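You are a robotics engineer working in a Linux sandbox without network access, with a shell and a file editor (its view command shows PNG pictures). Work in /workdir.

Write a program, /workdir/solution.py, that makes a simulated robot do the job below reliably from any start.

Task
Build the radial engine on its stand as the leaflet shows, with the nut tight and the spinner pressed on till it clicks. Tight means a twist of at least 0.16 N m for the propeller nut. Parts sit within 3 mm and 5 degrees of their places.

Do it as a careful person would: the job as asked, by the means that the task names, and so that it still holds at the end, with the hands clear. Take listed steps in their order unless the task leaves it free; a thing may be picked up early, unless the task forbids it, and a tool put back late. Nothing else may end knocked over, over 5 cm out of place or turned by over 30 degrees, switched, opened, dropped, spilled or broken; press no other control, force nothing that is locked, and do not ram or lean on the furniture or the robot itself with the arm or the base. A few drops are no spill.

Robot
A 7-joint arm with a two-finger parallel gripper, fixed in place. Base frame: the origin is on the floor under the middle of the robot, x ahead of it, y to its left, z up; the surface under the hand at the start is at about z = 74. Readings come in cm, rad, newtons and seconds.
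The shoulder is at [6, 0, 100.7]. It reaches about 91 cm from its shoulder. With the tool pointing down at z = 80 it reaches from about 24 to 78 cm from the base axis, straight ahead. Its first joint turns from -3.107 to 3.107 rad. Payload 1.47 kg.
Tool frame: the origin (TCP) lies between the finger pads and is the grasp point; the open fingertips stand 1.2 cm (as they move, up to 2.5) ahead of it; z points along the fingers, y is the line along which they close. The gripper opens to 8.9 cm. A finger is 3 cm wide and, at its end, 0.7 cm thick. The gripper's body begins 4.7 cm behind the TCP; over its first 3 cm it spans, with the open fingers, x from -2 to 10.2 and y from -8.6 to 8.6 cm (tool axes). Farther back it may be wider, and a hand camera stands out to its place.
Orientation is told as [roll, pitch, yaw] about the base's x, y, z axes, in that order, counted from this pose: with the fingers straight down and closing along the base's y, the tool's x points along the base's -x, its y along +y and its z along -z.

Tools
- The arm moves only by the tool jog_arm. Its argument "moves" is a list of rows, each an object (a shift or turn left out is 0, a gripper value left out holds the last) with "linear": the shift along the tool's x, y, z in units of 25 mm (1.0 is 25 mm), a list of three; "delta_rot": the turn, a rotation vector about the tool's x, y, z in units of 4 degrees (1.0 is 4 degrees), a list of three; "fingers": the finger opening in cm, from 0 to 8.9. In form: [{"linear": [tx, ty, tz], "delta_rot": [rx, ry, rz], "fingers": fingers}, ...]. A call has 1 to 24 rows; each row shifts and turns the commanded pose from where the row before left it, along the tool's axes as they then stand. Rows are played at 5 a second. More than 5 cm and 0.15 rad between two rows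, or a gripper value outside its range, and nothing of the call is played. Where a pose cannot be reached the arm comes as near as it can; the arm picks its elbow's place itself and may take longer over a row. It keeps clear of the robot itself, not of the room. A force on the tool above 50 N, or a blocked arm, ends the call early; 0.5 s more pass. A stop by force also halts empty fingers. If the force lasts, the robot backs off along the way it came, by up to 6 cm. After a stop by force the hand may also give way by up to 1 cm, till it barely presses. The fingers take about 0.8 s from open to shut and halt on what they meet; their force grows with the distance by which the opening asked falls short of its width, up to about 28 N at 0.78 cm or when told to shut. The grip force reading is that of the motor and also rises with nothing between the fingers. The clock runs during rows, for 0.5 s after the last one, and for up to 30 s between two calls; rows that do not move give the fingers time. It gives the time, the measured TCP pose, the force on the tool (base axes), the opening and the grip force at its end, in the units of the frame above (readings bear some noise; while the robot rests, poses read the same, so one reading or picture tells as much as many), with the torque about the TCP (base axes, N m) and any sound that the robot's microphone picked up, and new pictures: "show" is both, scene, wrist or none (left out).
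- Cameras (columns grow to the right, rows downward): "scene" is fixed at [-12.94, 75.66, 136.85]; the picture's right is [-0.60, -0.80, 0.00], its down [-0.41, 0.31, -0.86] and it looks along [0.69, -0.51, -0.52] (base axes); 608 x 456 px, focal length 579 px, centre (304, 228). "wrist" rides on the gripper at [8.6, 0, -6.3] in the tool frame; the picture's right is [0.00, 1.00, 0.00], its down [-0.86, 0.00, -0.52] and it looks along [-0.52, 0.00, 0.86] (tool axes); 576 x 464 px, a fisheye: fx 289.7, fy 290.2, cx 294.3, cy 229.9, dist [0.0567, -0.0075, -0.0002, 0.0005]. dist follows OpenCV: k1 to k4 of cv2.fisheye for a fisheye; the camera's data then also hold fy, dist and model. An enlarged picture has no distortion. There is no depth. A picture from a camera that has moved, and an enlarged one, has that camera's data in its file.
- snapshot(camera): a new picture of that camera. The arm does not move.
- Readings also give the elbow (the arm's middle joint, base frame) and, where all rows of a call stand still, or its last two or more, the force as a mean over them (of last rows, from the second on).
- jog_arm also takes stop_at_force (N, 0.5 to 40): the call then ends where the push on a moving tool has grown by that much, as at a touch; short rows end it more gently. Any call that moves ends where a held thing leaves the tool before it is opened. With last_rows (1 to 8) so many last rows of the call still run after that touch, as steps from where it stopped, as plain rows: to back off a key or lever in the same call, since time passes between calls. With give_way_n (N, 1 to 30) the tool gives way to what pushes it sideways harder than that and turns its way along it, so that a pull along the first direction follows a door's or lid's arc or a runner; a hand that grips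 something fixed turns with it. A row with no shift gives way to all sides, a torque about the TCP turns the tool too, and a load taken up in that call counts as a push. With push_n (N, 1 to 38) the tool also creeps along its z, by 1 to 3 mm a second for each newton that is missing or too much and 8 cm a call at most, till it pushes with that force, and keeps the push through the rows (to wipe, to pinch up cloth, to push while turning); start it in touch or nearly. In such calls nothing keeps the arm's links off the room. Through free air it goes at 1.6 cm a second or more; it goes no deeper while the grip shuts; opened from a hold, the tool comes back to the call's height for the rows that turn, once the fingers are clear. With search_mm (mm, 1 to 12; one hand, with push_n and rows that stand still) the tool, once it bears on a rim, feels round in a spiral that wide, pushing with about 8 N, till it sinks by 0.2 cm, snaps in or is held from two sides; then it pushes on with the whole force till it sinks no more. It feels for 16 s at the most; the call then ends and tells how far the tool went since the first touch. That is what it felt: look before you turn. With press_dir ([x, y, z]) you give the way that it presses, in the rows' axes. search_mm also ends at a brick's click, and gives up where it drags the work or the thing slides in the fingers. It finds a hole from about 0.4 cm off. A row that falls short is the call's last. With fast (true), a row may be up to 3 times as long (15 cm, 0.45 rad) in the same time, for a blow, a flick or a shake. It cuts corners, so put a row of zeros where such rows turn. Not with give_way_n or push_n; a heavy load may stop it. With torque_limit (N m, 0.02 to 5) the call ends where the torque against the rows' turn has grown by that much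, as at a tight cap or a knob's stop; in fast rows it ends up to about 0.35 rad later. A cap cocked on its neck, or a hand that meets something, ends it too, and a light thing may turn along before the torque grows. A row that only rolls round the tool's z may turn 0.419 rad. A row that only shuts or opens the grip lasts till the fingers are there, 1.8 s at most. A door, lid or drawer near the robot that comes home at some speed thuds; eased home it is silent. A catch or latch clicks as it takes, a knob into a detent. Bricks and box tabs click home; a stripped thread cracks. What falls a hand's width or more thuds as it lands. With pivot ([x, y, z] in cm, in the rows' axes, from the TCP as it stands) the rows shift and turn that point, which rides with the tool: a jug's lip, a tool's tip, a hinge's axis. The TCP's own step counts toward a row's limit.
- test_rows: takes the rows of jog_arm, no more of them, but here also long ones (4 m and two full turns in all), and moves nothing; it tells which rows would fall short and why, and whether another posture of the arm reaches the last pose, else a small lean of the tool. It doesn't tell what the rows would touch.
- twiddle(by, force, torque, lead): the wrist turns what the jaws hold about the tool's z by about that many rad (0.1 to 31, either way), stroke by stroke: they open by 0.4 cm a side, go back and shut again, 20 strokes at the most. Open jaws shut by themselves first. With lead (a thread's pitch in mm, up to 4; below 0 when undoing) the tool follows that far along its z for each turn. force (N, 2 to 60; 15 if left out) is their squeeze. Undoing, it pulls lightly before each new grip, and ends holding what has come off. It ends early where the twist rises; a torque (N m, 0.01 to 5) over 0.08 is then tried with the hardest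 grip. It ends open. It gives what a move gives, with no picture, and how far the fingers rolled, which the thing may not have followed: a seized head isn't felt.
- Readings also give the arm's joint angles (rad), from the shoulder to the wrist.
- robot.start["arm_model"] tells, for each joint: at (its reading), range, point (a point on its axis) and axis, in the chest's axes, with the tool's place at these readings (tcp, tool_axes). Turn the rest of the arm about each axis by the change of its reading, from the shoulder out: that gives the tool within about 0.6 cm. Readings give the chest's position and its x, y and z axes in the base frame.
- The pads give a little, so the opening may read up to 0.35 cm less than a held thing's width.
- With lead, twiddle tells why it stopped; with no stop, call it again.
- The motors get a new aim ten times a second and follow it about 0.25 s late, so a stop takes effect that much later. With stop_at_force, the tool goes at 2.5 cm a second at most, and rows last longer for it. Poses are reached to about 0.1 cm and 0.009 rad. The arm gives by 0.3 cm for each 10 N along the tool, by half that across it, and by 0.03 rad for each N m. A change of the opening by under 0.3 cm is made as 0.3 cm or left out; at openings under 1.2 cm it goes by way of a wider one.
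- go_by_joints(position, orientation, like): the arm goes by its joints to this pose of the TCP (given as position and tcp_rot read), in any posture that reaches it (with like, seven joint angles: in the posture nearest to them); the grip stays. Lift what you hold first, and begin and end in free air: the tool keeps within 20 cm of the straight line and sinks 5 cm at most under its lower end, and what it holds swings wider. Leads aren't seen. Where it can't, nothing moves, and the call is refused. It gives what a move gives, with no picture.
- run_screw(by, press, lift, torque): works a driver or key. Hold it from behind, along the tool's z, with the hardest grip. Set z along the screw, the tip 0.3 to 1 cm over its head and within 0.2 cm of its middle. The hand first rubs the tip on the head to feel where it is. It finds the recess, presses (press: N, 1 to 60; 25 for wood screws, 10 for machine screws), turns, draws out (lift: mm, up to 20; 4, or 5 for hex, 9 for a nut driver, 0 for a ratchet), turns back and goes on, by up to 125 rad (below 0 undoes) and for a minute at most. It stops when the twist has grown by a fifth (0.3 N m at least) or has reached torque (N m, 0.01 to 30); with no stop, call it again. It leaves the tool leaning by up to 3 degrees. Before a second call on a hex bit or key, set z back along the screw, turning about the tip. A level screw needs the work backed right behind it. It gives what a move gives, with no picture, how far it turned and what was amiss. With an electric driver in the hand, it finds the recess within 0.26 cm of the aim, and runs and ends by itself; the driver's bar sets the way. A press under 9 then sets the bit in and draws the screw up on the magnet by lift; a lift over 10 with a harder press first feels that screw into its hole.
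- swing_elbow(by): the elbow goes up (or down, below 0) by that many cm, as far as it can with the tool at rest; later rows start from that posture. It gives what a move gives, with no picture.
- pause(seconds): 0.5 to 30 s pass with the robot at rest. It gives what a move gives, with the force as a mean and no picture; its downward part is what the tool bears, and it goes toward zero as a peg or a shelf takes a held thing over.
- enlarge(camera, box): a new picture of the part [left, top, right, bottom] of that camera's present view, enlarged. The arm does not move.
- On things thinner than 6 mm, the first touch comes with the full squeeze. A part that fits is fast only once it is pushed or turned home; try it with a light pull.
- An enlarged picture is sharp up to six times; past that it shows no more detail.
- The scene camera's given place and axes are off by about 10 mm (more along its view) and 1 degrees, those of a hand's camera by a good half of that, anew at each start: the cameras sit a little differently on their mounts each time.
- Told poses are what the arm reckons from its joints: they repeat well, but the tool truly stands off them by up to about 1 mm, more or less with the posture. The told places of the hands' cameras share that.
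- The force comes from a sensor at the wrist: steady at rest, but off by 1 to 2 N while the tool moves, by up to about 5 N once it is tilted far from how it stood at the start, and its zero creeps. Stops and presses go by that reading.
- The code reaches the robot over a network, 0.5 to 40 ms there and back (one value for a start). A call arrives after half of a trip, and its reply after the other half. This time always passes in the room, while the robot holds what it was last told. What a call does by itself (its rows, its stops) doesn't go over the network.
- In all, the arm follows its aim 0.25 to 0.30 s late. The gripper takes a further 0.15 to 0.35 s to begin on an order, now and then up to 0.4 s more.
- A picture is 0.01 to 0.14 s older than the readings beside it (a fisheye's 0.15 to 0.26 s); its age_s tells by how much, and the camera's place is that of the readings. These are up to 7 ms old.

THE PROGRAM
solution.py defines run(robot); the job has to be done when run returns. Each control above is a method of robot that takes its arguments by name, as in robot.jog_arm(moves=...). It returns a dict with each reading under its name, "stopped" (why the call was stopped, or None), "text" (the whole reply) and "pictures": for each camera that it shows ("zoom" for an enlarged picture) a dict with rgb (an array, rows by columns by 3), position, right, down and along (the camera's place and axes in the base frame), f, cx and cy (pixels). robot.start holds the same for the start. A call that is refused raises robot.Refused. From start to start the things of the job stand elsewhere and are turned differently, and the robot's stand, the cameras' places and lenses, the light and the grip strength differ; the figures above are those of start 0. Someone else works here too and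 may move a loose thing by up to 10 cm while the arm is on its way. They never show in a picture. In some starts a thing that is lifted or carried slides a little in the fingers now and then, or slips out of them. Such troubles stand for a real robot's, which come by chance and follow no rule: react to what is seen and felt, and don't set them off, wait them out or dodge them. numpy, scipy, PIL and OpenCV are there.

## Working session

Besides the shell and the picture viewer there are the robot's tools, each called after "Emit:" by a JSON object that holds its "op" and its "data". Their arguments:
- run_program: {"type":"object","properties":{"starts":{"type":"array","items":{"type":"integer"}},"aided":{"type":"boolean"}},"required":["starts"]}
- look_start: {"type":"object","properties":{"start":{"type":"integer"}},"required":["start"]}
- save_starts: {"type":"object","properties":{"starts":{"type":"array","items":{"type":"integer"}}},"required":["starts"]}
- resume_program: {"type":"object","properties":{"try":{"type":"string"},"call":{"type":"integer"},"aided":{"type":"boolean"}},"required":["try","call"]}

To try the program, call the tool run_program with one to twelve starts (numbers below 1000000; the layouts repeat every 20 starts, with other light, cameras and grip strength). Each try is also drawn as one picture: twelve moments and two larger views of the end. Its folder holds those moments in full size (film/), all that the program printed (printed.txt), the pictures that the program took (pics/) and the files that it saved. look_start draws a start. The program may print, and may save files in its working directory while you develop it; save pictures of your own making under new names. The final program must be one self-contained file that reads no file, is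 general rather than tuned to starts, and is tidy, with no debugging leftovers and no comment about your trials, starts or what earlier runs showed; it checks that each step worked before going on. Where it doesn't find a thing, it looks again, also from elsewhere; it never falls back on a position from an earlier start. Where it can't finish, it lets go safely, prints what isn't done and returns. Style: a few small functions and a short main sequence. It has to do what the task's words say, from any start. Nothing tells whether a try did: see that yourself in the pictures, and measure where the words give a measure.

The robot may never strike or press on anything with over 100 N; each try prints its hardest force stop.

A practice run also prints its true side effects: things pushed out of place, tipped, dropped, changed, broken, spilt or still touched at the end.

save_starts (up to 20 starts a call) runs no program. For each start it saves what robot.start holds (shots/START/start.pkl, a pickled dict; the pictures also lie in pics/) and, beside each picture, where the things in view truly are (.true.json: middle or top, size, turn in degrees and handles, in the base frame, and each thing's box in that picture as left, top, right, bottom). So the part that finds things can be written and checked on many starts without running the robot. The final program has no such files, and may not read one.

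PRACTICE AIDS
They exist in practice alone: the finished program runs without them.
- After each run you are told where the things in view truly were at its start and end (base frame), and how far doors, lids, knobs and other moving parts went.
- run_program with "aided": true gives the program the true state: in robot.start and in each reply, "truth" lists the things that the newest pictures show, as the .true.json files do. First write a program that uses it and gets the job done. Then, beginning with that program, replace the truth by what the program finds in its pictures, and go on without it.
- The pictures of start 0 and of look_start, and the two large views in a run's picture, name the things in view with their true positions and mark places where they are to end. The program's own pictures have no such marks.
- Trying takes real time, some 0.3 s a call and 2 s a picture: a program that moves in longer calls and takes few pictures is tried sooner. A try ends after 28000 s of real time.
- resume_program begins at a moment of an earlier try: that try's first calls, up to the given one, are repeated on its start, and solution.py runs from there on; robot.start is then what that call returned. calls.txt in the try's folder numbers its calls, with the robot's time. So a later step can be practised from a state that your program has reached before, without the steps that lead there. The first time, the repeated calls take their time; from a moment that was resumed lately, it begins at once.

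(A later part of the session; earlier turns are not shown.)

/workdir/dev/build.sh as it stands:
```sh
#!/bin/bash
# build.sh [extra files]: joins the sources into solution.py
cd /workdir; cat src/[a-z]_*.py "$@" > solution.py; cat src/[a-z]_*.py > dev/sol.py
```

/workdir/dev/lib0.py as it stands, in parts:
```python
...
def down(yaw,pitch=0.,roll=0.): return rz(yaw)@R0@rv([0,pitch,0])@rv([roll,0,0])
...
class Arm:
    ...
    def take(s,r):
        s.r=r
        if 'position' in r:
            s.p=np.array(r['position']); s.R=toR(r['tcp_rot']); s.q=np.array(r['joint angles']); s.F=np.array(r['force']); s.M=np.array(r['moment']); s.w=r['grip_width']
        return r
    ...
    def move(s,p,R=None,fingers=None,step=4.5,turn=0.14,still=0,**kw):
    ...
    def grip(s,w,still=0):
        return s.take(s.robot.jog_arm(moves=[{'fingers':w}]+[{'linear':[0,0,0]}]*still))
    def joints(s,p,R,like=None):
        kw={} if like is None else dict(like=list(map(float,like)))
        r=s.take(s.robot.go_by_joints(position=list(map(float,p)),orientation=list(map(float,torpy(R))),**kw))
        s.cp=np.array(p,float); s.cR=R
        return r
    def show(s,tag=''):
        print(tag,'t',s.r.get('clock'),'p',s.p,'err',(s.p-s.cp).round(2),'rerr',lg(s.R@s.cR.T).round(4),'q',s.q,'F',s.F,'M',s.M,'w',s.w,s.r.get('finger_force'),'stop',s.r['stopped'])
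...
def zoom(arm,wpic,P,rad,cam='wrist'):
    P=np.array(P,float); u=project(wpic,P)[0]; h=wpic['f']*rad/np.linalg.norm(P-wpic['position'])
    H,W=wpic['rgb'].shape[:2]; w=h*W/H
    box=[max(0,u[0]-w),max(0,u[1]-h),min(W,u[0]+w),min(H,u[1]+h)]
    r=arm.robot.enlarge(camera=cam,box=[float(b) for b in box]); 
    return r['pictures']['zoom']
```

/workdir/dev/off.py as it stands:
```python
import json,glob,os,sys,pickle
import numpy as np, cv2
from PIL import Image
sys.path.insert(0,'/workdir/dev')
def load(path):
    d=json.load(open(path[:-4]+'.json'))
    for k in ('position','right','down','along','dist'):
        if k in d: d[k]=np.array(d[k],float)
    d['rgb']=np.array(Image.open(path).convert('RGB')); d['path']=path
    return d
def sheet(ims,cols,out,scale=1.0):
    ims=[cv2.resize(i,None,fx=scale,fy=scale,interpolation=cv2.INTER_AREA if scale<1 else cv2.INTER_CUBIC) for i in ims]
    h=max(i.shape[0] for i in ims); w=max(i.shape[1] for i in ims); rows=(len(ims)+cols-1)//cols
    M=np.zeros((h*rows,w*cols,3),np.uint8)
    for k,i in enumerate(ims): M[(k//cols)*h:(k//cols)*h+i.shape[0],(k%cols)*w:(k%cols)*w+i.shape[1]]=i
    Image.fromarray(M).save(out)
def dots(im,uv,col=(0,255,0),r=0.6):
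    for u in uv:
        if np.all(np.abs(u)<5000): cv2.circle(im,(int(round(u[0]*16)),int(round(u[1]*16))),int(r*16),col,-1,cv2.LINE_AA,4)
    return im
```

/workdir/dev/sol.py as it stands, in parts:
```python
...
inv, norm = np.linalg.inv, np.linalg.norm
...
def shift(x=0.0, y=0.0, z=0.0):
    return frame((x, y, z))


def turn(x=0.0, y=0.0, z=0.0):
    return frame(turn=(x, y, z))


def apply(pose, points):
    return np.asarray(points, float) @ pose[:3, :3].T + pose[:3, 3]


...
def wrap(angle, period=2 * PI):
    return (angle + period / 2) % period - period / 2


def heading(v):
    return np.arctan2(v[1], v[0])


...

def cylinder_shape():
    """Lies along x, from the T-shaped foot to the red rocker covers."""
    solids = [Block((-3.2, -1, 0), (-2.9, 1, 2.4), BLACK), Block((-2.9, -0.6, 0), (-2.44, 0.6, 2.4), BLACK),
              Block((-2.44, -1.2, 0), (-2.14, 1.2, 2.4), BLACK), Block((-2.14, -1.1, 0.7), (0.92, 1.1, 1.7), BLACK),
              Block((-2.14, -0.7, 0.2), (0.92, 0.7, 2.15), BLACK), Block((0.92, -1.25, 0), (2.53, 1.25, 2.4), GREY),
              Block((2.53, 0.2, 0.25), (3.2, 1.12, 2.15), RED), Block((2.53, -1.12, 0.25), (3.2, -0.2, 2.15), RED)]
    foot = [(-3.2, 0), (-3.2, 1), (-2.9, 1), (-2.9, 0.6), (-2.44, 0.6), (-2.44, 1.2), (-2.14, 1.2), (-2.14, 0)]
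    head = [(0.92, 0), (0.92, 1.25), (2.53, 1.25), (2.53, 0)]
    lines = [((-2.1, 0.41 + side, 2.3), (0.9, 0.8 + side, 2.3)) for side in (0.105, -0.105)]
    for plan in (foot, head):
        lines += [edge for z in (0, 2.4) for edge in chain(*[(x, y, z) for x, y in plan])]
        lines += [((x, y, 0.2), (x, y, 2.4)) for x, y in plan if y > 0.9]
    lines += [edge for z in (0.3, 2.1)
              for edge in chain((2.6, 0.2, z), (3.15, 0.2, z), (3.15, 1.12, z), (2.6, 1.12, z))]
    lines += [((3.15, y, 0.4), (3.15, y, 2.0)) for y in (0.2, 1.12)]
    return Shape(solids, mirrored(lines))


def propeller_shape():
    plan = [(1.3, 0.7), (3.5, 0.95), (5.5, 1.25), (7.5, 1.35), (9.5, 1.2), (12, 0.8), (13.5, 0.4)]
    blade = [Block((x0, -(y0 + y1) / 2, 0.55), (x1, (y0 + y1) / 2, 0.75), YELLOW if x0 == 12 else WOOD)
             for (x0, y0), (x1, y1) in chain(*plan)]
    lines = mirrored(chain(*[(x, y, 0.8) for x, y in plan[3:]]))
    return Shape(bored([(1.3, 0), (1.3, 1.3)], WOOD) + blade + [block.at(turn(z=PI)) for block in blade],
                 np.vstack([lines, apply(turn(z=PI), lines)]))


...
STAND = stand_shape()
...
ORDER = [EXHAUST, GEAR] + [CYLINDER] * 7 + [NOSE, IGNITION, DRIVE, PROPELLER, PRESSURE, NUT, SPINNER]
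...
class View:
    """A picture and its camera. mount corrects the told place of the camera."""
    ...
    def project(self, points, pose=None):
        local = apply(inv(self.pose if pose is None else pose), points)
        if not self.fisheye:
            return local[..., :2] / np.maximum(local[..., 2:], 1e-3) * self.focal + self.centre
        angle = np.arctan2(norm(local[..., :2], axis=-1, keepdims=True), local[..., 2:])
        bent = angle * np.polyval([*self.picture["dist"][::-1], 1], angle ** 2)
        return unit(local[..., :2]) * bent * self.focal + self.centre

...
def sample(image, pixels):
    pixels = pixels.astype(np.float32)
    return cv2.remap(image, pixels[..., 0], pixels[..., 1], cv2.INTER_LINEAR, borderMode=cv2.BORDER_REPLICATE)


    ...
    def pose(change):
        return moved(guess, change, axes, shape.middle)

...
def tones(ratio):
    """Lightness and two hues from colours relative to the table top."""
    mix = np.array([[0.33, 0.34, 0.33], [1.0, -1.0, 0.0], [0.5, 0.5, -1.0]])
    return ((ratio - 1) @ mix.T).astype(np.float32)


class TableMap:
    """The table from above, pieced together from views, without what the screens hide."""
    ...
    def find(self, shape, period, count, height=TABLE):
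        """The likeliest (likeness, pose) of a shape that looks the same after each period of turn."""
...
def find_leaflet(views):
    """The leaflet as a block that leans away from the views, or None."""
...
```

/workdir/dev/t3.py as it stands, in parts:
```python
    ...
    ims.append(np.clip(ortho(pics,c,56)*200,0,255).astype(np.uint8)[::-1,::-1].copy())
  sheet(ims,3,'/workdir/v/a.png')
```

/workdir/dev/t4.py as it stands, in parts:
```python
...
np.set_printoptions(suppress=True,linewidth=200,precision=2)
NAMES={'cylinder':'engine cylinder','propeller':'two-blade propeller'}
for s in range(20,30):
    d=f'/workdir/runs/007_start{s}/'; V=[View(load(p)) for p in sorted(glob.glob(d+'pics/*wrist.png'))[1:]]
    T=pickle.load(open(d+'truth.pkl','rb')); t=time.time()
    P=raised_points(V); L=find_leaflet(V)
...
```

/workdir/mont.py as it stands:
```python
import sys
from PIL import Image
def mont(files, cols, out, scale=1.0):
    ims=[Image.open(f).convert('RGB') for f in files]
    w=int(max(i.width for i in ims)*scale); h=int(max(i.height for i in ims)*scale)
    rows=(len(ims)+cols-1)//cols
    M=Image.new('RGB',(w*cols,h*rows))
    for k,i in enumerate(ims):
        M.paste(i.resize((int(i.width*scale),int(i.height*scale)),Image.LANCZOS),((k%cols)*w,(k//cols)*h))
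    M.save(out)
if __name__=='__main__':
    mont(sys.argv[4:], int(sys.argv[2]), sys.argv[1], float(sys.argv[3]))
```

```bash
cd /workdir; bash dev/build.sh; cat > dev/t5.py <<'E'
from off import *
import time
from sol import *
np.set_printoptions(suppress=True,linewidth=200,precision=2)
NAMES={'cylinder':'engine cylinder','propeller':'two-blade propeller'}
ims=[]
KINDS=list(dict.fromkeys(ORDER))
for s in range(20,30):
    d=f'/workdir/runs/007_start{s}/'; V=[View(load(p)) for p in sorted(glob.glob(d+'pics/*wrist.png'))[1:]]
    T=pickle.load(open(d+'truth.pkl','rb'))
    L=find_leaflet(V); t=time.time()
    c=np.mean([v.eye for v in V],0)
    M=TableMap(V,c,55,[L]); t1=time.time()-t
    out=[]
    for k in KINDS:
        tr=[x for x in T if x['name']==NAMES.get(k.name,k.name)]
        f=M.find(k.shape,k.period,len(tr)+2)
        o=''
        for sc,p in f:
            dd=[np.hypot(*(p[:2,3]-x['centre'][:2])) for x in tr]; i=int(np.argmin(dd))
            if dd[i]<2: 
                o+=f' {sc:.2f}({dd[i]:.1f}'+(f",{np.degrees(wrap(heading(p[:,0])-np.radians(tr[i]['yaw']),k.period)):.0f}" if k.period else '')+')'
            else:
                dd=[np.hypot(*(p[:2,3]-x['centre'][:2])) for x in T]; i=int(np.argmin(dd))
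                o+=f" [{sc:.2f} {T[i]['name'][:9] if dd[i]<4 else '?'}]"
        out.append(f'  {k.name[:9]:9s}'+o)
    f=M.find(STAND,0,2)
    print(s,round(t1,1),round(time.time()-t,1),[(round(float(a),2),b[:2,3]) for a,b in f]); print('\n'.join(out))
    mix=np.array([[0.33, 0.34, 0.33], [1.0, -1.0, 0.0], [0.5, 0.5, -1.0]])
    ims.append(np.clip((M.tones@np.linalg.inv(mix).T+1)*200,0,255).astype(np.uint8)[::-1,::-1])
sheet(ims[:6],3,'/workdir/v/a.png')
E
cd dev; python t5.py
```

```text
20 0.4 5.1 [(0.92, array([52.47, 18.87])), (0.83, array([26.47, 28.87]))]
  exhaust r 0.92(0.1) [0.56 ?] [0.55 ?]
  cam gear  0.88(0.1) [0.85 propeller] [0.78 spinner]
  cylinder  0.92(0.2,2) 0.91(0.5,4) 0.90(0.1,8) 0.86(0.4,-2) 0.85(0.6,-3) 0.84(0.6,6) 0.83(0.4,-1) [0.79 ?] [0.78 ?]
  nose case 0.94(0.6) [0.76 ?] [0.72 ?]
  ignition  0.91(0.5) [0.42 ?] [0.42 ?]
  drive was [0.69 ?] [0.65 ?] 0.64(0.4)
  propeller 0.94(0.6,1) [0.61 ?] [0.60 ?]
  pressure  0.95(0.2) [0.81 ?] [0.79 engine cy]
  propeller 0.88(0.2) [0.80 cam gear] [0.79 spinner]
  spinner   0.95(0.3) [0.73 two-blade] [0.72 cam gear]
21 0.5 5.2 [(0.85, array([ 30.07, -31.41])), (0.83, array([ 11.67, -13.41]))]
  exhaust r 0.93(0.8) [0.58 ?] [0.56 ?]
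  cam gear  0.92(0.6) [0.92 propeller] [0.81 spinner]
  cylinder  0.90(0.7,7) 0.88(0.9,1) 0.87(0.4,-2) 0.87(0.2,-1) 0.85(1.0,-2) 0.84(0.4,-1) 0.84(1.1,-1) [0.79 ?] [0.78 ?]
  nose case 0.96(0.6) [0.77 ?] [0.74 ?]
  ignition  0.88(0.7) [0.44 ?] [0.41 ?]
  drive was [0.77 ?] [0.73 ?] [0.70 ?]
  propeller 0.95(0.7,2) [0.58 ?] [0.57 ?]
  pressure  0.96(0.7) [0.75 engine cy] [0.75 ?]
  propeller 0.95(0.5) [0.83 cam gear] [0.78 spinner]
  spinner   0.96(0.6) [0.80 propeller] [0.74 cam gear]
22 0.4 5.3 [(0.93, array([52.62, 25.  ])), (0.85, array([25.82, 29.6 ]))]
  exhaust r 0.91(0.5) [0.55 ?] [0.54 ?]
  cam gear  [0.92 propeller] 0.87(0.8) [0.81 spinner]
  cylinder  0.90(0.6,-5) 0.88(0.7,-3) 0.86(0.9,7) 0.86(1.0,-5) 0.85(0.7,2) 0.85(1.1,-4) 0.83(0.8,-32) [0.78 ?] [0.78 ?]
  nose case 0.96(0.7) [0.76 ?] [0.73 ?]
  ignition  0.90(0.8) [0.49 ?] [0.47 ?]
  drive was [0.71 ?] [0.66 ?] [0.66 ?]
  propeller 0.89(0.9,3) [0.65 ?] [0.60 ?]
  pressure  0.93(0.8) [0.81 ?] [0.80 engine cy]
  propeller 0.94(0.9) [0.78 cam gear] [0.77 spinner]
  spinner   0.92(1.0) [0.75 propeller] [0.73 cam gear]
23 0.4 5.4 [(0.93, array([27.68, 47.82])), (0.84, array([17.68,  8.42]))]
  exhaust r 0.92(0.8) [0.56 ?] [0.56 ?]
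  cam gear  0.93(0.5) [0.80 spinner] [0.79 two-blade]
  cylinder  0.92(0.6,-2) 0.89(0.6,-3) 0.89(0.8,3) 0.88(0.5,2) 0.87(1.0,3) 0.83(1.2,-4) 0.82(1.2,6) [0.81 ?] [0.81 ?]
  nose case 0.96(0.7) [0.76 ?] [0.74 ?]
  ignition  0.89(0.6) [0.42 ?] [0.41 two-blade]
  drive was [0.72 ?] [0.66 ?] [0.65 ?]
  propeller 0.87(1.1,1) [0.58 ?] [0.57 ?]
  pressure  0.95(0.6) [0.77 ?] [0.77 ?]
  propeller [0.84 cam gear] [0.79 spinner] 0.79(0.8)
  spinner   0.95(0.6) [0.75 two-blade] [0.74 cam gear]
24 0.4 5.4 [(0.93, array([62.7 , 18.92])), (0.87, array([37.1 ,  9.32]))]
  exhaust r 0.90(0.4) [0.56 ?] [0.55 ?]
  cam gear  0.92(0.2) [0.78 two-blade] [0.78 spinner]
  cylinder  0.90(0.4,-0) 0.90(0.2,-6) 0.89(0.3,-2) 0.87(0.1,4) 0.86(0.9,-7) 0.84(0.4,-6) 0.83(0.4,-4) [0.80 ?] [0.78 ?]
  nose case 0.97(0.2) [0.75 ?] [0.75 ?]
  ignition  0.92(0.1) [0.48 ?] [0.45 ?]
  drive was 0.81(0.2) [0.70 ?] [0.69 ?]
  propeller 0.89(0.2,1) [0.58 ?] [0.56 ?]
  pressure  0.98(0.2) [0.78 engine cy] [0.77 engine cy]
  propeller [0.86 cam gear] [0.81 spinner] [0.77 two-blade]
  spinner   0.95(0.2) [0.76 cam gear] [0.75 two-blade]
25 0.4 5.3 [(0.91, array([53.1 , 18.57])), (0.83, array([25.3 , 30.17]))]
  exhaust r 0.90(0.5) [0.54 ?] [0.54 ?]
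  cam gear  0.90(0.6) [0.79 spinner] [0.77 two-blade]
  cylinder  0.91(0.4,-8) 0.91(0.3,-2) 0.87(0.4,-2) 0.86(0.6,2) 0.85(0.5,7) 0.84(0.6,-8) 0.83(0.3,-2) [0.81 ?] [0.77 ?]
  nose case 0.95(0.5) [0.76 ?] [0.73 ?]
  ignition  0.91(0.3) [0.46 two-blade] [0.46 two-blade]
  drive was [0.66 ?] [0.65 ?] [0.60 ?]
  propeller 0.87(0.7,0) [0.83 ?] [0.57 ?]
  pressure  0.94(0.4) [0.80 ?] [0.78 engine cy]
  propeller [0.83 cam gear] 0.81(0.6) [0.79 spinner]
  spinner   0.92(0.3) [0.73 two-blade] [0.73 cam gear]
26 0.4 5.1 [(0.91, array([57.64,  9.54])), (0.84, array([27.84, 27.74]))]
  exhaust r 0.94(0.5) [0.53 ?] [0.53 ?]
  cam gear  [0.92 propeller] 0.92(0.3) [0.80 spinner]
  cylinder  0.89(0.4,-5) 0.89(0.4,-5) 0.89(0.4,-2) 0.87(0.5,4) 0.86(0.4,4) 0.84(0.1,1) 0.83(0.6,-6) [0.79 ?] [0.78 ?]
  nose case 0.96(0.6) [0.76 ?] [0.75 ?]
  ignition  0.86(0.5) [0.45 ?] [0.45 cam gear]
  drive was 0.69(0.6) [0.68 ?] [0.66 ?]
  propeller 0.91(0.5,2) [0.60 ?] [0.55 ?]
  pressure  0.98(0.6) [0.81 ?] [0.77 engine cy]
  propeller 0.94(0.5) [0.84 cam gear] [0.80 spinner]
  spinner   0.94(0.6) [0.79 propeller] [0.75 two-blade]
27 0.4 5.1 [(0.93, array([38.34, 43.97])), (0.87, array([41.34,  4.97]))]
  exhaust r 0.92(0.2) [0.58 ?] [0.56 ?]
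  cam gear  0.91(0.5) [0.90 propeller] [0.80 spinner]
  cylinder  0.90(0.6,1) 0.90(0.7,-7) 0.89(0.6,1) 0.89(0.7,-5) 0.86(0.4,-4) 0.86(0.7,-4) 0.86(0.6,-3) [0.80 ?] [0.78 ?]
  nose case 0.97(0.2) [0.75 ?] [0.74 ?]
  ignition  0.91(0.3) [0.42 ?] [0.42 ?]
  drive was 0.78(0.2) [0.66 ?] [0.65 ?]
  propeller 0.88(0.2,1) [0.57 ?] [0.57 ?]
  pressure  0.95(0.2) [0.76 ?] [0.76 engine cy]
  propeller 0.90(0.4) [0.81 cam gear] [0.79 spinner]
  spinner   0.92(0.3) [0.74 two-blade] [0.74 cam gear]
28 0.4 5.0 [(0.91, array([ 55.19, -20.28])), (0.84, array([ 16.99, -12.48]))]
  exhaust r 0.93(0.5) [0.55 ?] [0.54 ?]
  cam gear  0.91(0.3) [0.88 propeller] [0.78 spinner]
  cylinder  0.90(0.5,2) 0.87(0.2,0) 0.87(0.6,6) 0.86(0.3,-3) 0.86(0.2,-8) 0.84(1.3,-1) [0.81 ?] 0.80(0.3,7) [0.77 ?]
  nose case 0.97(0.4) [0.77 ?] [0.72 ?]
  ignition  0.90(0.6) [0.46 ?] [0.44 ?]
  drive was [0.66 ?] [0.65 ?] [0.63 ?]
  propeller 0.92(0.2,-1) [0.60 ?] [0.58 ?]
  pressure  0.97(0.7) [0.80 engine cy] [0.77 engine cy]
  propeller 0.94(0.6) [0.82 cam gear] [0.79 spinner]
  spinner   0.92(0.7) [0.76 engine cy] [0.75 cam gear]
29 0.4 5.1 [(0.93, array([31.02, 51.01])), (0.83, array([-2.38, 37.21]))]
  exhaust r 0.92(0.3) [0.56 ?] [0.55 ?]
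  cam gear  0.92(0.4) [0.88 propeller] [0.79 two-blade]
  cylinder  0.91(0.1,-5) 0.91(0.1,-2) 0.89(0.4,-4) 0.88(0.6,-6) 0.88(0.4,4) 0.88(0.1,5) 0.87(0.6,-4) [0.80 ?] [0.79 ?]
  nose case 0.95(0.7) [0.76 ?] [0.75 ?]
  ignition  0.91(0.2) [0.44 ?] [0.43 propeller]
  drive was [0.74 ?] [0.68 ?] [0.65 ?]
  propeller 0.89(0.3,2) [0.59 ?] [0.58 ?]
  pressure  0.89(1.0) [0.80 engine cy] [0.80 engine cy]
  propeller 0.94(0.4) [0.90 cam gear] [0.79 spinner]
  spinner   0.91(0.8) [0.78 propeller] [0.75 two-blade]
```

View /workdir/v/a.png

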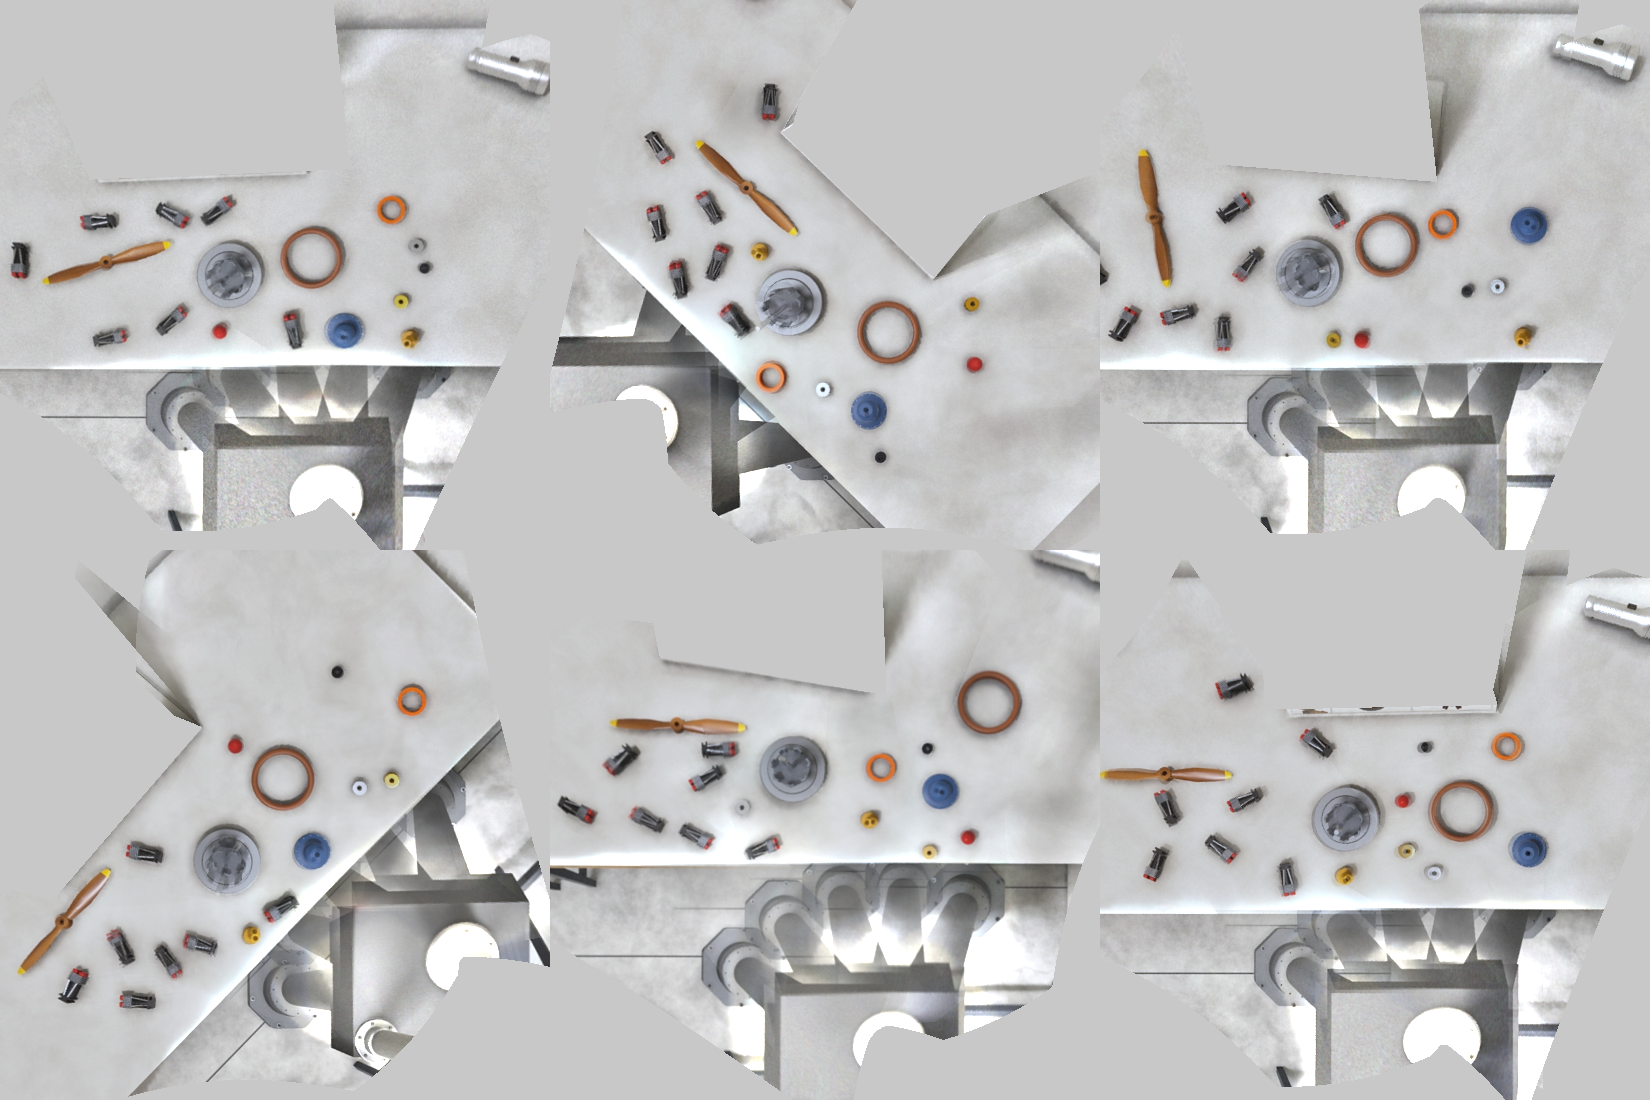

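```bash
cd /workdir; cat > dev/e6.py <<'E'
def run(robot):
    np.set_printoptions(suppress=True,linewidth=200)
    a=Arm(robot); sc=robot.start['pictures']['scene']
    print(robot.start.keys())
    r=a.joints(a.p,a.R,like=[-0.36,-0.3,0,1.2,0,1.5,2.6]); a.show('same'); print(r['text'])
    along=np.array(sc['along']); C=np.array(sc['position'])+58*along
    R=np.array([along,-np.array(sc['right']),np.array(sc['down'])]).T
    if np.linalg.det(R)<0: R[:,1]*=-1
    R=Rot.from_matrix(R).as_matrix()
    az=np.arctan2(C[1],C[0]-6)
    r=a.joints(C,R,like=[az,0,0,1.2,0,1.2,1.5]); a.show('front')
    for w in (8.9,5.6,3.4,1.4):
        a.grip(w,still=6); a.show()
        zoom(a,sc,C-R[:,2]*3,11,'scene')
    for w in (1.4,):
        zoom(a,sc,C-R[:,2]*10,20,'scene')
    r=a.joints([50,0,100],down(0),like=[0,0,0,1.2,0,1.2,2.9]); a.show('in')
    a.move([50,0,98],still=3); a.show()
    a.move([50,0,96],still=3); a.show()
    r=a.joints([50,0,100],down(0),like=[0,0,0,1.2,0,1.2,-2.9]); a.show('in2')
    r=a.joints([50,0,100],down(np.pi),like=[0,0,0,1.2,0,1.2,0]); a.show('out')
    r=a.joints([40,30,100],down(np.pi),like=[0.7,0,0,1.2,0,1.2,0.7]); a.show('out')
    a.move([50,0,100],down(np.pi),still=3); a.show()
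    a.take(robot.swing_elbow(by=10)); a.show('swing'); print(a.r['text'])
E
cat dev/lib0.py dev/e6.py > solution.py
```

```text
(no output)
```

Emit:
{"op": "run_program", "data": {"starts": [0]}}

```text
start 0: the program ran to its end; ended at 38 s after 19 calls; force stops 0; side effects: none; picture: runs/008_start0/film.png
truly, at the start (base frame, cm): exhaust ring middle [55.4, 3.5, 74.7], turned -147.0 degrees; cam gear middle [39.0, -16.2, 75.7], turned -39.0 degrees; nose case middle [40.3, -3.1, 75.5], turned 31.0 degrees; ignition ring middle [65.3, -12.5, 74.5], turned -83.0 degrees; drive washer middle [57.9, -17.6, 74.5], turned 101.0 degrees; two-blade propeller middle [54.7, 44.9, 74.6], turned -74.0 degrees; pressure washer middle [53.4, -19.2, 74.4], turned -92.0 degrees; engine cylinder middle [40.9, 7.2, 75.2], turned 14.0 degrees; engine cylinder middle [64.9, 22.6, 75.2], turned -51.0 degrees; engine cylinder middle [42.8, 31.7, 75.2], turned -49.0 degrees; engine cylinder middle [39.2, 44.2, 75.2], turned -80.0 degrees; engine cylinder middle [64.0, 31.5, 75.2], turned -120.0 degrees; engine cylinder middle [54.8, 62.3, 75.2], turned 178.0 degrees; engine cylinder middle [62.8, 46.5, 75.2], turned 94.0 degrees; propeller nut middle [46.6, -14.4, 74.5], turned -58.0 degrees; spinner middle [40.5, 21.8, 75.4], turned -78.0 degrees
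truly, at the end (base frame, cm): exhaust ring middle [55.4, 3.5, 74.7], turned -147.0 degrees; cam gear middle [39.0, -16.2, 75.7], turned -39.0 degrees; nose case middle [40.3, -3.1, 75.5], turned 31.0 degrees; ignition ring middle [65.3, -12.5, 74.5], turned -83.0 degrees; drive washer middle [57.9, -17.6, 74.5], turned 101.0 degrees; two-blade propeller middle [54.7, 44.9, 74.6], turned -74.0 degrees; pressure washer middle [53.4, -19.2, 74.4], turned -92.0 degrees; engine cylinder middle [40.9, 7.2, 75.2], turned 14.0 degrees; engine cylinder middle [64.9, 22.6, 75.2], turned -51.0 degrees; engine cylinder middle [42.8, 31.7, 75.2], turned -49.0 degrees; engine cylinder middle [39.2, 44.2, 75.2], turned -80.0 degrees; engine cylinder middle [64.0, 31.5, 75.2], turned -120.0 degrees; engine cylinder middle [54.8, 62.3, 75.2], turned 178.0 degrees; engine cylinder middle [62.8, 46.5, 75.2], turned 94.0 degrees; propeller nut middle [46.6, -14.4, 74.5], turned -58.0 degrees; spinner middle [40.5, 21.8, 75.4], turned -78.0 degrees
003 0.    ] q [0.801 0.047 0.106 1.777 0.553 1.363 1.419] F [-0.2  0.   0. ] M [-0.01 -0.03 -0.01] w 5.6 0.0 stop None
 t 11.5 p [ 26.85  45.91 106.9 ] err [-0.   -0.02 -0.01] rerr [0.0023 0.0003 0.    ] q [0.801 0.047 0.106 1.777 0.553 1.363 1.419] F [-0.1  0.  -0.2] M [ 0.    0.   -0.01] w 3.41 0.1 stop None
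 t 14.1 p [ 26.85  45.91 106.9 ] err [-0.   -0.02 -0.01] rerr [0.0023 0.0003 0.    ] q [0.801 0.047 0.106 1.777 0.553 1.363 1.419] F [-0.1 -0.1 -0.2] M [ 0.02 -0.01 -0.02] w 1.4 0.0 stop None
in t 16.7 p [ 50.01  -0.08 100.03] err [ 0.01 -0.08  0.03] rerr [0.003 0.002 0.002] q [-0.867 -0.173  0.812  2.07   0.138  1.196  3.026] F [-0.3  0.2  0.1] M [-0.04 -0.03  0.  ] w 1.4 0.0 stop None
 t 18.1 p [50.01  0.01 98.01] err [0.01 0.01 0.01] rerr [0.002 0.002 0.005] q [-0.86  -0.154  0.819  2.115  0.126  1.136  3.035] F [-0.2  0.1 -0.2] M [-0.01 -0.03  0.01] w 1.4 0.0 stop None
 t 19.4 p [50.01  0.05 96.04] err [0.01 0.05 0.04] rerr [0.002 0.002 0.005] q [-0.857 -0.131  0.827  2.157  0.112  1.079  3.049] F [-0.2 -0.1  0.3] M [ 0.02 -0.02  0.01] w 1.4 0.0 stop None
in2 t 26.9 p [ 50.03   0.03 100.  ] err [0.03 0.03 0.  ] rerr [-0.    -0.002 -0.004] q [ 0.829 -0.171 -0.778  2.075 -0.129  1.19  -3.032] F [ 0.   0.  -0.1] M [-0.01  0.    0.01] w 1.4 0.1 stop None
out t 31.1 p [ 49.98   0.01 100.01] err [-0.02  0.01  0.01] rerr [-0.001   0.002   0.0016] q [ 0.017 -0.119 -0.017  2.075 -0.003  1.185  0.   ] F [-0.3  0.3  0. ] M [-0.03 -0.04  0.01] w 1.4 0.1 stop None
out t 33.4 p [40.06 29.97 99.98] err [ 0.06 -0.03 -0.02] rerr [-0.001   0.002  -0.0004] q [ 0.691 -0.072  0.03   2.025  0.002  1.189  0.719] F [ 0.3  0.  -0.1] M [0.01 0.04 0.  ] w 1.4 0.2 stop None
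 t 36.9 p [ 50.01   0.05 100.01] err [0.01 0.05 0.01] rerr [-0.001   0.002  -0.0004] q [ 0.363 -0.124 -0.344  2.073 -0.045  1.187  0.038] F [-0.1  0.1 -0.4] M [-0.03 -0.02  0.  ] w 1.4 0.1 stop None
swing t 37.8 p [ 50.01   0.05 100.01] err [0.01 0.05 0.01] rerr [ 0.      0.002  -0.0004] q [ 0.363 -0.124 -0.344  2.073 -0.045  1.187  0.038] F [-0.2  0.2 -0.2] M [-0.03 -0.04  0.  ] w 1.4 0.0 stop None
clock: 37.8
position: [50.01, 0.05, 100.01]
tcp_rot: [0.0, -0.002, -3.142]
force: [-0.2, 0.2, -0.2]
moment: [-0.03, -0.04, 0.0]
grip_width: 1.4
finger_force: 0.0
joint angles: [0.363, -0.124, -0.344, 2.073, -0.045, 1.187, 0.038]
elbow: [7.8, -1.21, 130.39]
out of reach, approached as far as the arm can: row 1
chest position: [-0.01, 0.0, 100.69]
chest axes: [[1.0, 0.0, 0.0], [0.0, 1.0, 0.0], [0.0, 0.0, 1.0]]
```

```bash
cd /workdir; head -c 2500 runs/008_start0/printed.txt; cat runs/008_start0/calls.txt | cut -c1-150; cat > dev/t6.py <<'E'
from off import *
from sol import *
ps=[load(p) for p in sorted(glob.glob('/workdir/runs/008_start0/pics/*zoom.png'))]
import re
TCP=np.array([26.85,45.91,106.9])
ims=[]
for p in ps:
    v=View(p); sc=load('/workdir/runs/008_start0/pics/000_scene.png')
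    s=View(sc); R=s.pose[:3,:3]
    H=13 if p is not ps[-1] else 20
    u=np.arange(-10,10,0.025); w=np.arange(-14,4,0.025) 
    if p is ps[-1]: u=u*1.6; w=w*1.6
    G=TCP+u[None,:,None]*R[:,0]+w[:,None,None]*R[:,1]
    im=sample(v.rgb,v.project(G)).copy()
    for k in range(-30,30):
        i=np.argmin(abs(u-k)); 
        if abs(u[i]-k)<.1: im[::4,i]=(255,0,0) if k%5 else (0,0,255)
        i=np.argmin(abs(w-k)); 
        if abs(w[i]-k)<.1: im[i,::4]=(255,0,0) if k%5 else (0,0,255)
    ims.append(im)
sheet([ims[0],ims[1],ims[3],ims[4]],2,'/workdir/v/a.png')
E
cd dev; python t6.py
```

```text
dict_keys(['stopped', 'text', 'clock', 'position', 'tcp_rot', 'force', 'moment', 'grip_width', 'finger_force', 'joint angles', 'elbow', 'chest position', 'chest axes', 'pictures', 'arm_model'])
same t 1.4 p [ 37.36 -11.69 109.26] err [-0.01  0.02  0.02] rerr [ 0.    -0.002 -0.002] q [-1.056 -0.576  0.501  2.129  0.265  1.529  2.505] F [-0.3 -0.3 -0.4] M [ 0.04 -0.04  0.01] w 8.88 0.0 stop None
clock: 1.4
position: [37.36, -11.69, 109.26]
tcp_rot: [0.0, -0.002, 0.0]
force: [-0.3, -0.3, -0.4]
moment: [0.04, -0.04, 0.01]
grip_width: 8.88
finger_force: 0.0
joint angles: [-1.056, -0.576, 0.501, 2.129, 0.265, 1.529, 2.505]
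elbow: [2.3, 11.7, 127.79]
chest position: [-0.01, 0.0, 100.69]
chest axes: [[1.0, 0.0, 0.0], [0.0, 1.0, 0.0], [0.0, 0.0, 1.0]]
front t 4.4 p [ 26.81  45.94 106.88] err [-0.04  0.01 -0.03] rerr [0.001  0.0013 0.001 ] q [0.803 0.049 0.106 1.777 0.552 1.363 1.419] F [-0.1  0.  -0.2] M [-0.01 -0.01 -0.01] w 8.88 0.1 stop None
 t 6.4 p [ 26.85  45.91 106.89] err [-0.   -0.02 -0.02] rerr [0.0023 0.0003 0.    ] q [0.801 0.047 0.106 1.777 0.553 1.363 1.419] F [-0.3 -0.2 -0.3] M [ 0.03 -0.03 -0.03] w 8.88 0.1 stop None
 t 9.1 p [ 26.85  45.9  106.9 ] err [-0.   -0.03 -0.01] rerr [0.0023 0.0003 0.    ] q [0.801 0.047 0.106 1.777 0.553 1.363 1.419] F [-0.2  0.   0. ] M [-0.01 -0.03 -0.01] w 5.6 0.0 stop None
 t 11.5 p [ 26.85  45.91 106.9 ] err [-0.   -0.02 -0.01] rerr [0.0023 0.0003 0.    ] q [0.801 0.047 0.106 1.777 0.553 1.363 1.419] F [-0.1  0.  -0.2] M [ 0.    0.   -0.01] w 3.41 0.1 stop None
 t 14.1 p [ 26.85  45.91 106.9 ] err [-0.   -0.02 -0.01] rerr [0.0023 0.0003 0.    ] q [0.801 0.047 0.106 1.777 0.553 1.363 1.419] F [-0.1 -0.1 -0.2] M [ 0.02 -0.01 -0.02] w 1.4 0.0 stop None
in t 16.7 p [ 50.01  -0.08 100.03] err [ 0.01 -0.08  0.03] rerr [0.003 0.002 0.002] q [-0.867 -0.173  0.812  2.07   0.138  1.196  3.026] F [-0.3  0.2  0.1] M [-0.04 -0.03  0.  ] w 1.4 0.0 stop None
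 t 18.1 p [50.01  0.01 98.01] err [0.01 0.01 0.01] rerr [0.002 0.002 0.005] q [-0.86  -0.154  0.819  2.115  0.126  1.136  3.035] F [-0.2  0.1 -0.2] M [-0.01 -0.03  0.01] w 1.4 0.0 stop None
 t 19.4 p [50.01  0.05 96.04] err [0.01 0.05 0.04] rerr [0.002 0.002 0.005] q [-0.857 -0.131  0.827  2.157  0.112  1.079  3.049] F [-0.2 -0.1  0.3] M [ 0.02 -0.02  0.01] w 1.4 0.0 stop None
in2 t 26.9 p [ 50.03   0.03 100.  ] err [0.03 0.03 0.  ] rerr [-0.    -0.002 -0.004] q [ 0.829 -0.171 -0.778  2.075 -0.129  1.19  -3.032] F [ 0.   0.  -0.1] M [-0.01  0.    0.01] w 1.4 0.1 stop None
out t1 1.4 s go_by_joints
2 4.4 s go_by_joints
3 6.4 s jog_arm
4 6.4 s enlarge
5 9.1 s jog_arm
6 9.2 s enlarge
7 11.5 s jog_arm
8 11.5 s enlarge
9 14.1 s jog_arm
10 14.1 s enlarge
11 14.1 s enlarge
12 16.7 s go_by_joints
13 18.1 s jog_arm
14 19.4 s jog_arm
15 26.9 s go_by_joints
16 31.1 s go_by_joints
17 33.4 s go_by_joints
18 36.9 s jog_arm
19 37.8 s swing_elbow
```

View /workdir/v/a.png

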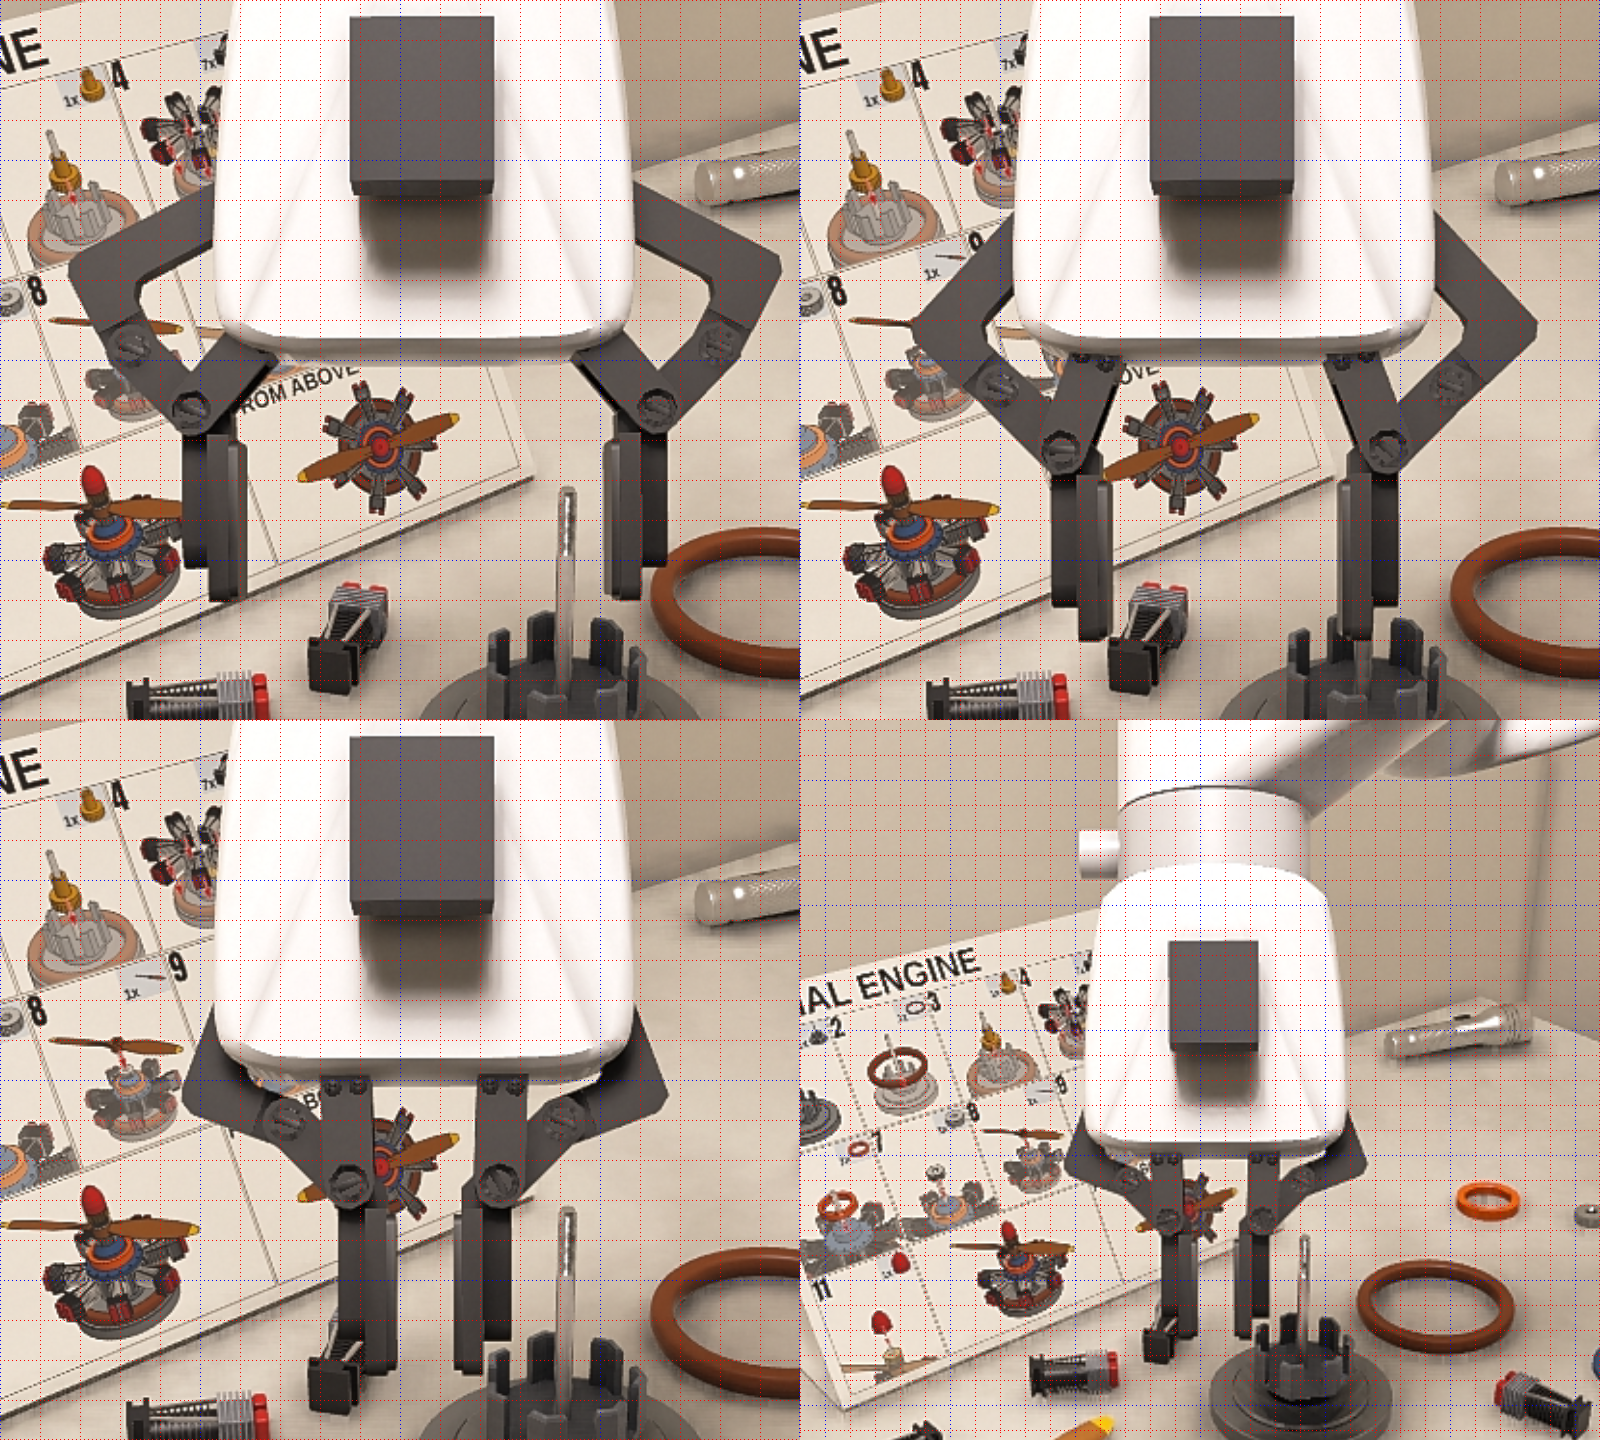

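```bash
cd /workdir; cat runs/005_start0/pics/026_zoom.json; echo; cat runs/005_start0/pics/025_wrist.json; echo; cat > dev/t7.py <<'E'
from off import *
from sol import *
np.set_printoptions(suppress=True,linewidth=200,precision=2)
NAMES={'engine cylinder':'cylinder','two-blade propeller':'propeller'}
K={k.name:k for k in ORDER}
for s in range(20):
    T=json.load(open(f'/workdir/shots/{s}/pics/000_scene.true.json'))['things']
    C=[apply(shift(*t['centre'][:2],74)@turn(z=np.radians(t['yaw'])),K[NAMES.get(t['name'],t['name'])].shape.cloud)[:,:2] for t in T]
    g=sorted((cKDTree(C[i]).query(C[j])[0].min(),T[i]['name'][-8:],T[j]['name'][-8:]) for i,j in combinations(range(len(T)),2))
    p=load(f'/workdir/shots/{s}/pics/000_scene.png'); hit=p['position']+p['along']*(74-p['position'][2])/p['along'][2]
    az=np.array([np.arctan2(t['centre'][1],t['centre'][0]-6) for t in T])-np.arctan2(hit[1],hit[0]-6)
    st=pickle.load(open(f'/workdir/shots/{s}/start.pkl','rb'))
    print(s,len(T),[(round(float(a),1),b,c) for a,b,c in g[:2]],'az',az.min().round(2),az.max().round(2),st['position'],st['tcp_rot'],np.array(st['joint angles']))
E
cd dev; python t7.py; cd ..; python mont.py v/a.png 4 0.66 $(for s in 1 2 3 4 5 6 7 8 9 10 11 12; do echo shots/$s/pics/000_scene.png; done)
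```

```text
{"position": [46.49, 13.23, 98.3], "right": [-0.7816, 0.6239, 0.0001], "down": [0.5336, 0.6684, 0.5182], "along": [0.3232, 0.405, -0.8552], "f": 508.8, "cx": 288.9, "cy": 348.7, "age_s": 0.256}
{"position": [46.48, 13.23, 98.3], "right": [-0.7816, 0.6239, 0.0001], "down": [0.5336, 0.6684, 0.5182], "along": [0.3232, 0.405, -0.8552], "f": 289.7, "cx": 294.3, "cy": 229.9, "fy": 290.2, "dist": [0.0567, -0.0075, -0.0002, 0.0005], "model": "fisheye", "age_s": 0.226}
0 16 [(2.3, 'e washer', 'e washer'), (3.2, 'cylinder', 'cylinder')] az -0.66 0.72 [37.37, -11.71, 109.24] [0.0, 0.0, 0.002] [-1.59 -0.83  0.77  2.1   0.54  1.69  2.2 ]
1 16 [(4.6, 'cylinder', 'cylinder'), (4.6, 'cam gear', 'ropeller')] az -0.75 0.9 [20.99, -30.09, 98.93] [0.0, 0.0, -0.002] [-1.11 -0.47  0.01  2.43  0.    1.19  2.03]
2 16 [(3.0, 'ust ring', 'ion ring'), (3.0, 'ller nut', 'spinner')] az -1.02 0.53 [38.03, -9.39, 109.03] [0.002, 0.002, 0.002] [-1.59 -0.88  0.79  2.1   0.58  1.72  2.22]
3 16 [(3.1, 'cam gear', 'cylinder'), (3.9, 'ust ring', 'spinner')] az -0.82 0.66 [46.75, 11.75, 105.49] [0.0, 0.0, 0.0] [ 1.65 -0.53 -1.09  1.97 -0.46  1.46 -2.46]
4 16 [(2.2, 'cylinder', 'cylinder'), (2.7, 'ropeller', 'cylinder')] az -0.57 0.69 [40.37, 28.17, 102.9] [0.0, 0.0, 0.002] [ 0.69 -0.12 -0.01  1.99 -0.    1.27 -2.46]
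5 16 [(2.8, 'ropeller', 'cylinder'), (4.2, 'ust ring', 'spinner')] az -0.84 0.56 [43.84, 18.64, 104.36] [0.0, 0.0, 0.0] [ 1.36 -0.29 -0.8   2.02 -0.21  1.33 -2.5 ]
6 16 [(2.5, 'cam gear', 'cylinder'), (2.8, 'cylinder', 'cylinder')] az -0.79 0.74 [44.63, -25.72, 99.33] [0.0, 0.002, 0.002] [-0.56 -0.03 -0.02  2.   -0.    1.18  2.56]
7 16 [(3.0, 'ller nut', 'spinner'), (3.2, 'ose case', 'e washer')] az -0.84 0.62 [42.7, 32.08, 100.89] [0.0, 0.0, 0.0] [ 0.67  0.04  0.05  1.88 -0.    1.23 -2.42]
8 16 [(2.4, 'cylinder', 'cylinder'), (4.0, 'e washer', 'cylinder')] az -0.95 0.61 [21.75, -38.61, 106.78] [0.0, 0.0, 0.0] [-1.17 -0.21 -0.01  1.98 -0.    1.38  1.96]
9 16 [(3.5, 'ust ring', 'ion ring'), (3.5, 'ion ring', 'ller nut')] az -0.83 0.46 [13.25, 44.97, 105.66] [0.0, 0.0, 0.0] [ 1.4  -0.08  0.01  1.87  0.    1.35 -1.73]
10 16 [(3.5, 'ropeller', 'cylinder'), (3.5, 'cylinder', 'ller nut')] az -0.63 0.67 [11.31, 34.14, 107.56] [0.0, 0.002, 0.0] [ 1.41 -0.45  0.    2.16  0.    1.43 -1.73]
11 16 [(3.2, 'cam gear', 'cylinder'), (3.3, 'cylinder', 'cylinder')] az -0.69 0.62 [42.42, 20.95, 103.45] [0.0, 0.0, 0.0] [ 0.89 -0.21 -0.33  2.06 -0.07  1.28 -2.56]
12 16 [(3.7, 'cylinder', 'spinner'), (4.0, 'cylinder', 'cylinder')] az -0.82 0.78 [36.09, 37.27, 106.66] [0.0, -0.002, 0.002] [ 0.85 -0.    0.04  1.76 -0.    1.38 -2.25]
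13 16 [(3.2, 'cam gear', 'ion ring'), (3.5, 'ropeller', 'cylinder')] az -0.96 0.69 [45.72, -22.59, 99.57] [0.0, 0.0, 0.002] [-0.52 -0.06  0.01  2.02  0.    1.18  2.62]
14 16 [(2.6, 'cylinder', 'cylinder'), (2.6, 'e washer', 'spinner')] az -0.81 0.7 [46.04, 4.37, 106.24] [-0.002, 0.0, 0.0] [ 1.55 -0.72 -1.03  1.99 -0.6   1.57 -2.49]
15 16 [(2.3, 'ose case', 'spinner'), (2.5, 'ropeller', 'cylinder')] az -0.88 0.63 [39.72, 15.65, 101.42] [0.002, 0.0, 0.002] [ 1.29 -0.5  -0.72  2.25 -0.33  1.29 -2.41]
16 16 [(3.1, 'ust ring', 'ose case'), (4.0, 'ion ring', 'e washer')] az -0.65 0.77 [42.27, 1.92, 102.96] [0.0, 0.0, -0.002] [ 1.38 -0.85 -0.94  2.2  -0.65  1.54 -2.48]
17 16 [(3.5, 'ropeller', 'cylinder'), (3.9, 'ust ring', 'cam gear')] az -0.73 0.76 [3.79, 46.22, 103.32] [0.0, 0.0, 0.0] [ 1.61 -0.05  0.01  1.91  0.    1.28 -1.52]
18 16 [(3.3, 'cylinder', 'cylinder'), (4.0, 'cylinder', 'cylinder')] az -0.94 0.67 [49.41, -3.47, 100.53] [0.0, 0.0, 0.0] [ 1.48 -0.71 -1.23  2.03 -0.67  1.43 -2.68]
19 16 [(2.2, 'ropeller', 'cylinder'), (3.1, 'ose case', 'e washer')] az -0.82 0.61 [4.72, 35.98, 107.12] [0.0, 0.0, 0.0] [ 1.6  -0.4   0.01  2.14  0.    1.41 -1.54]
```

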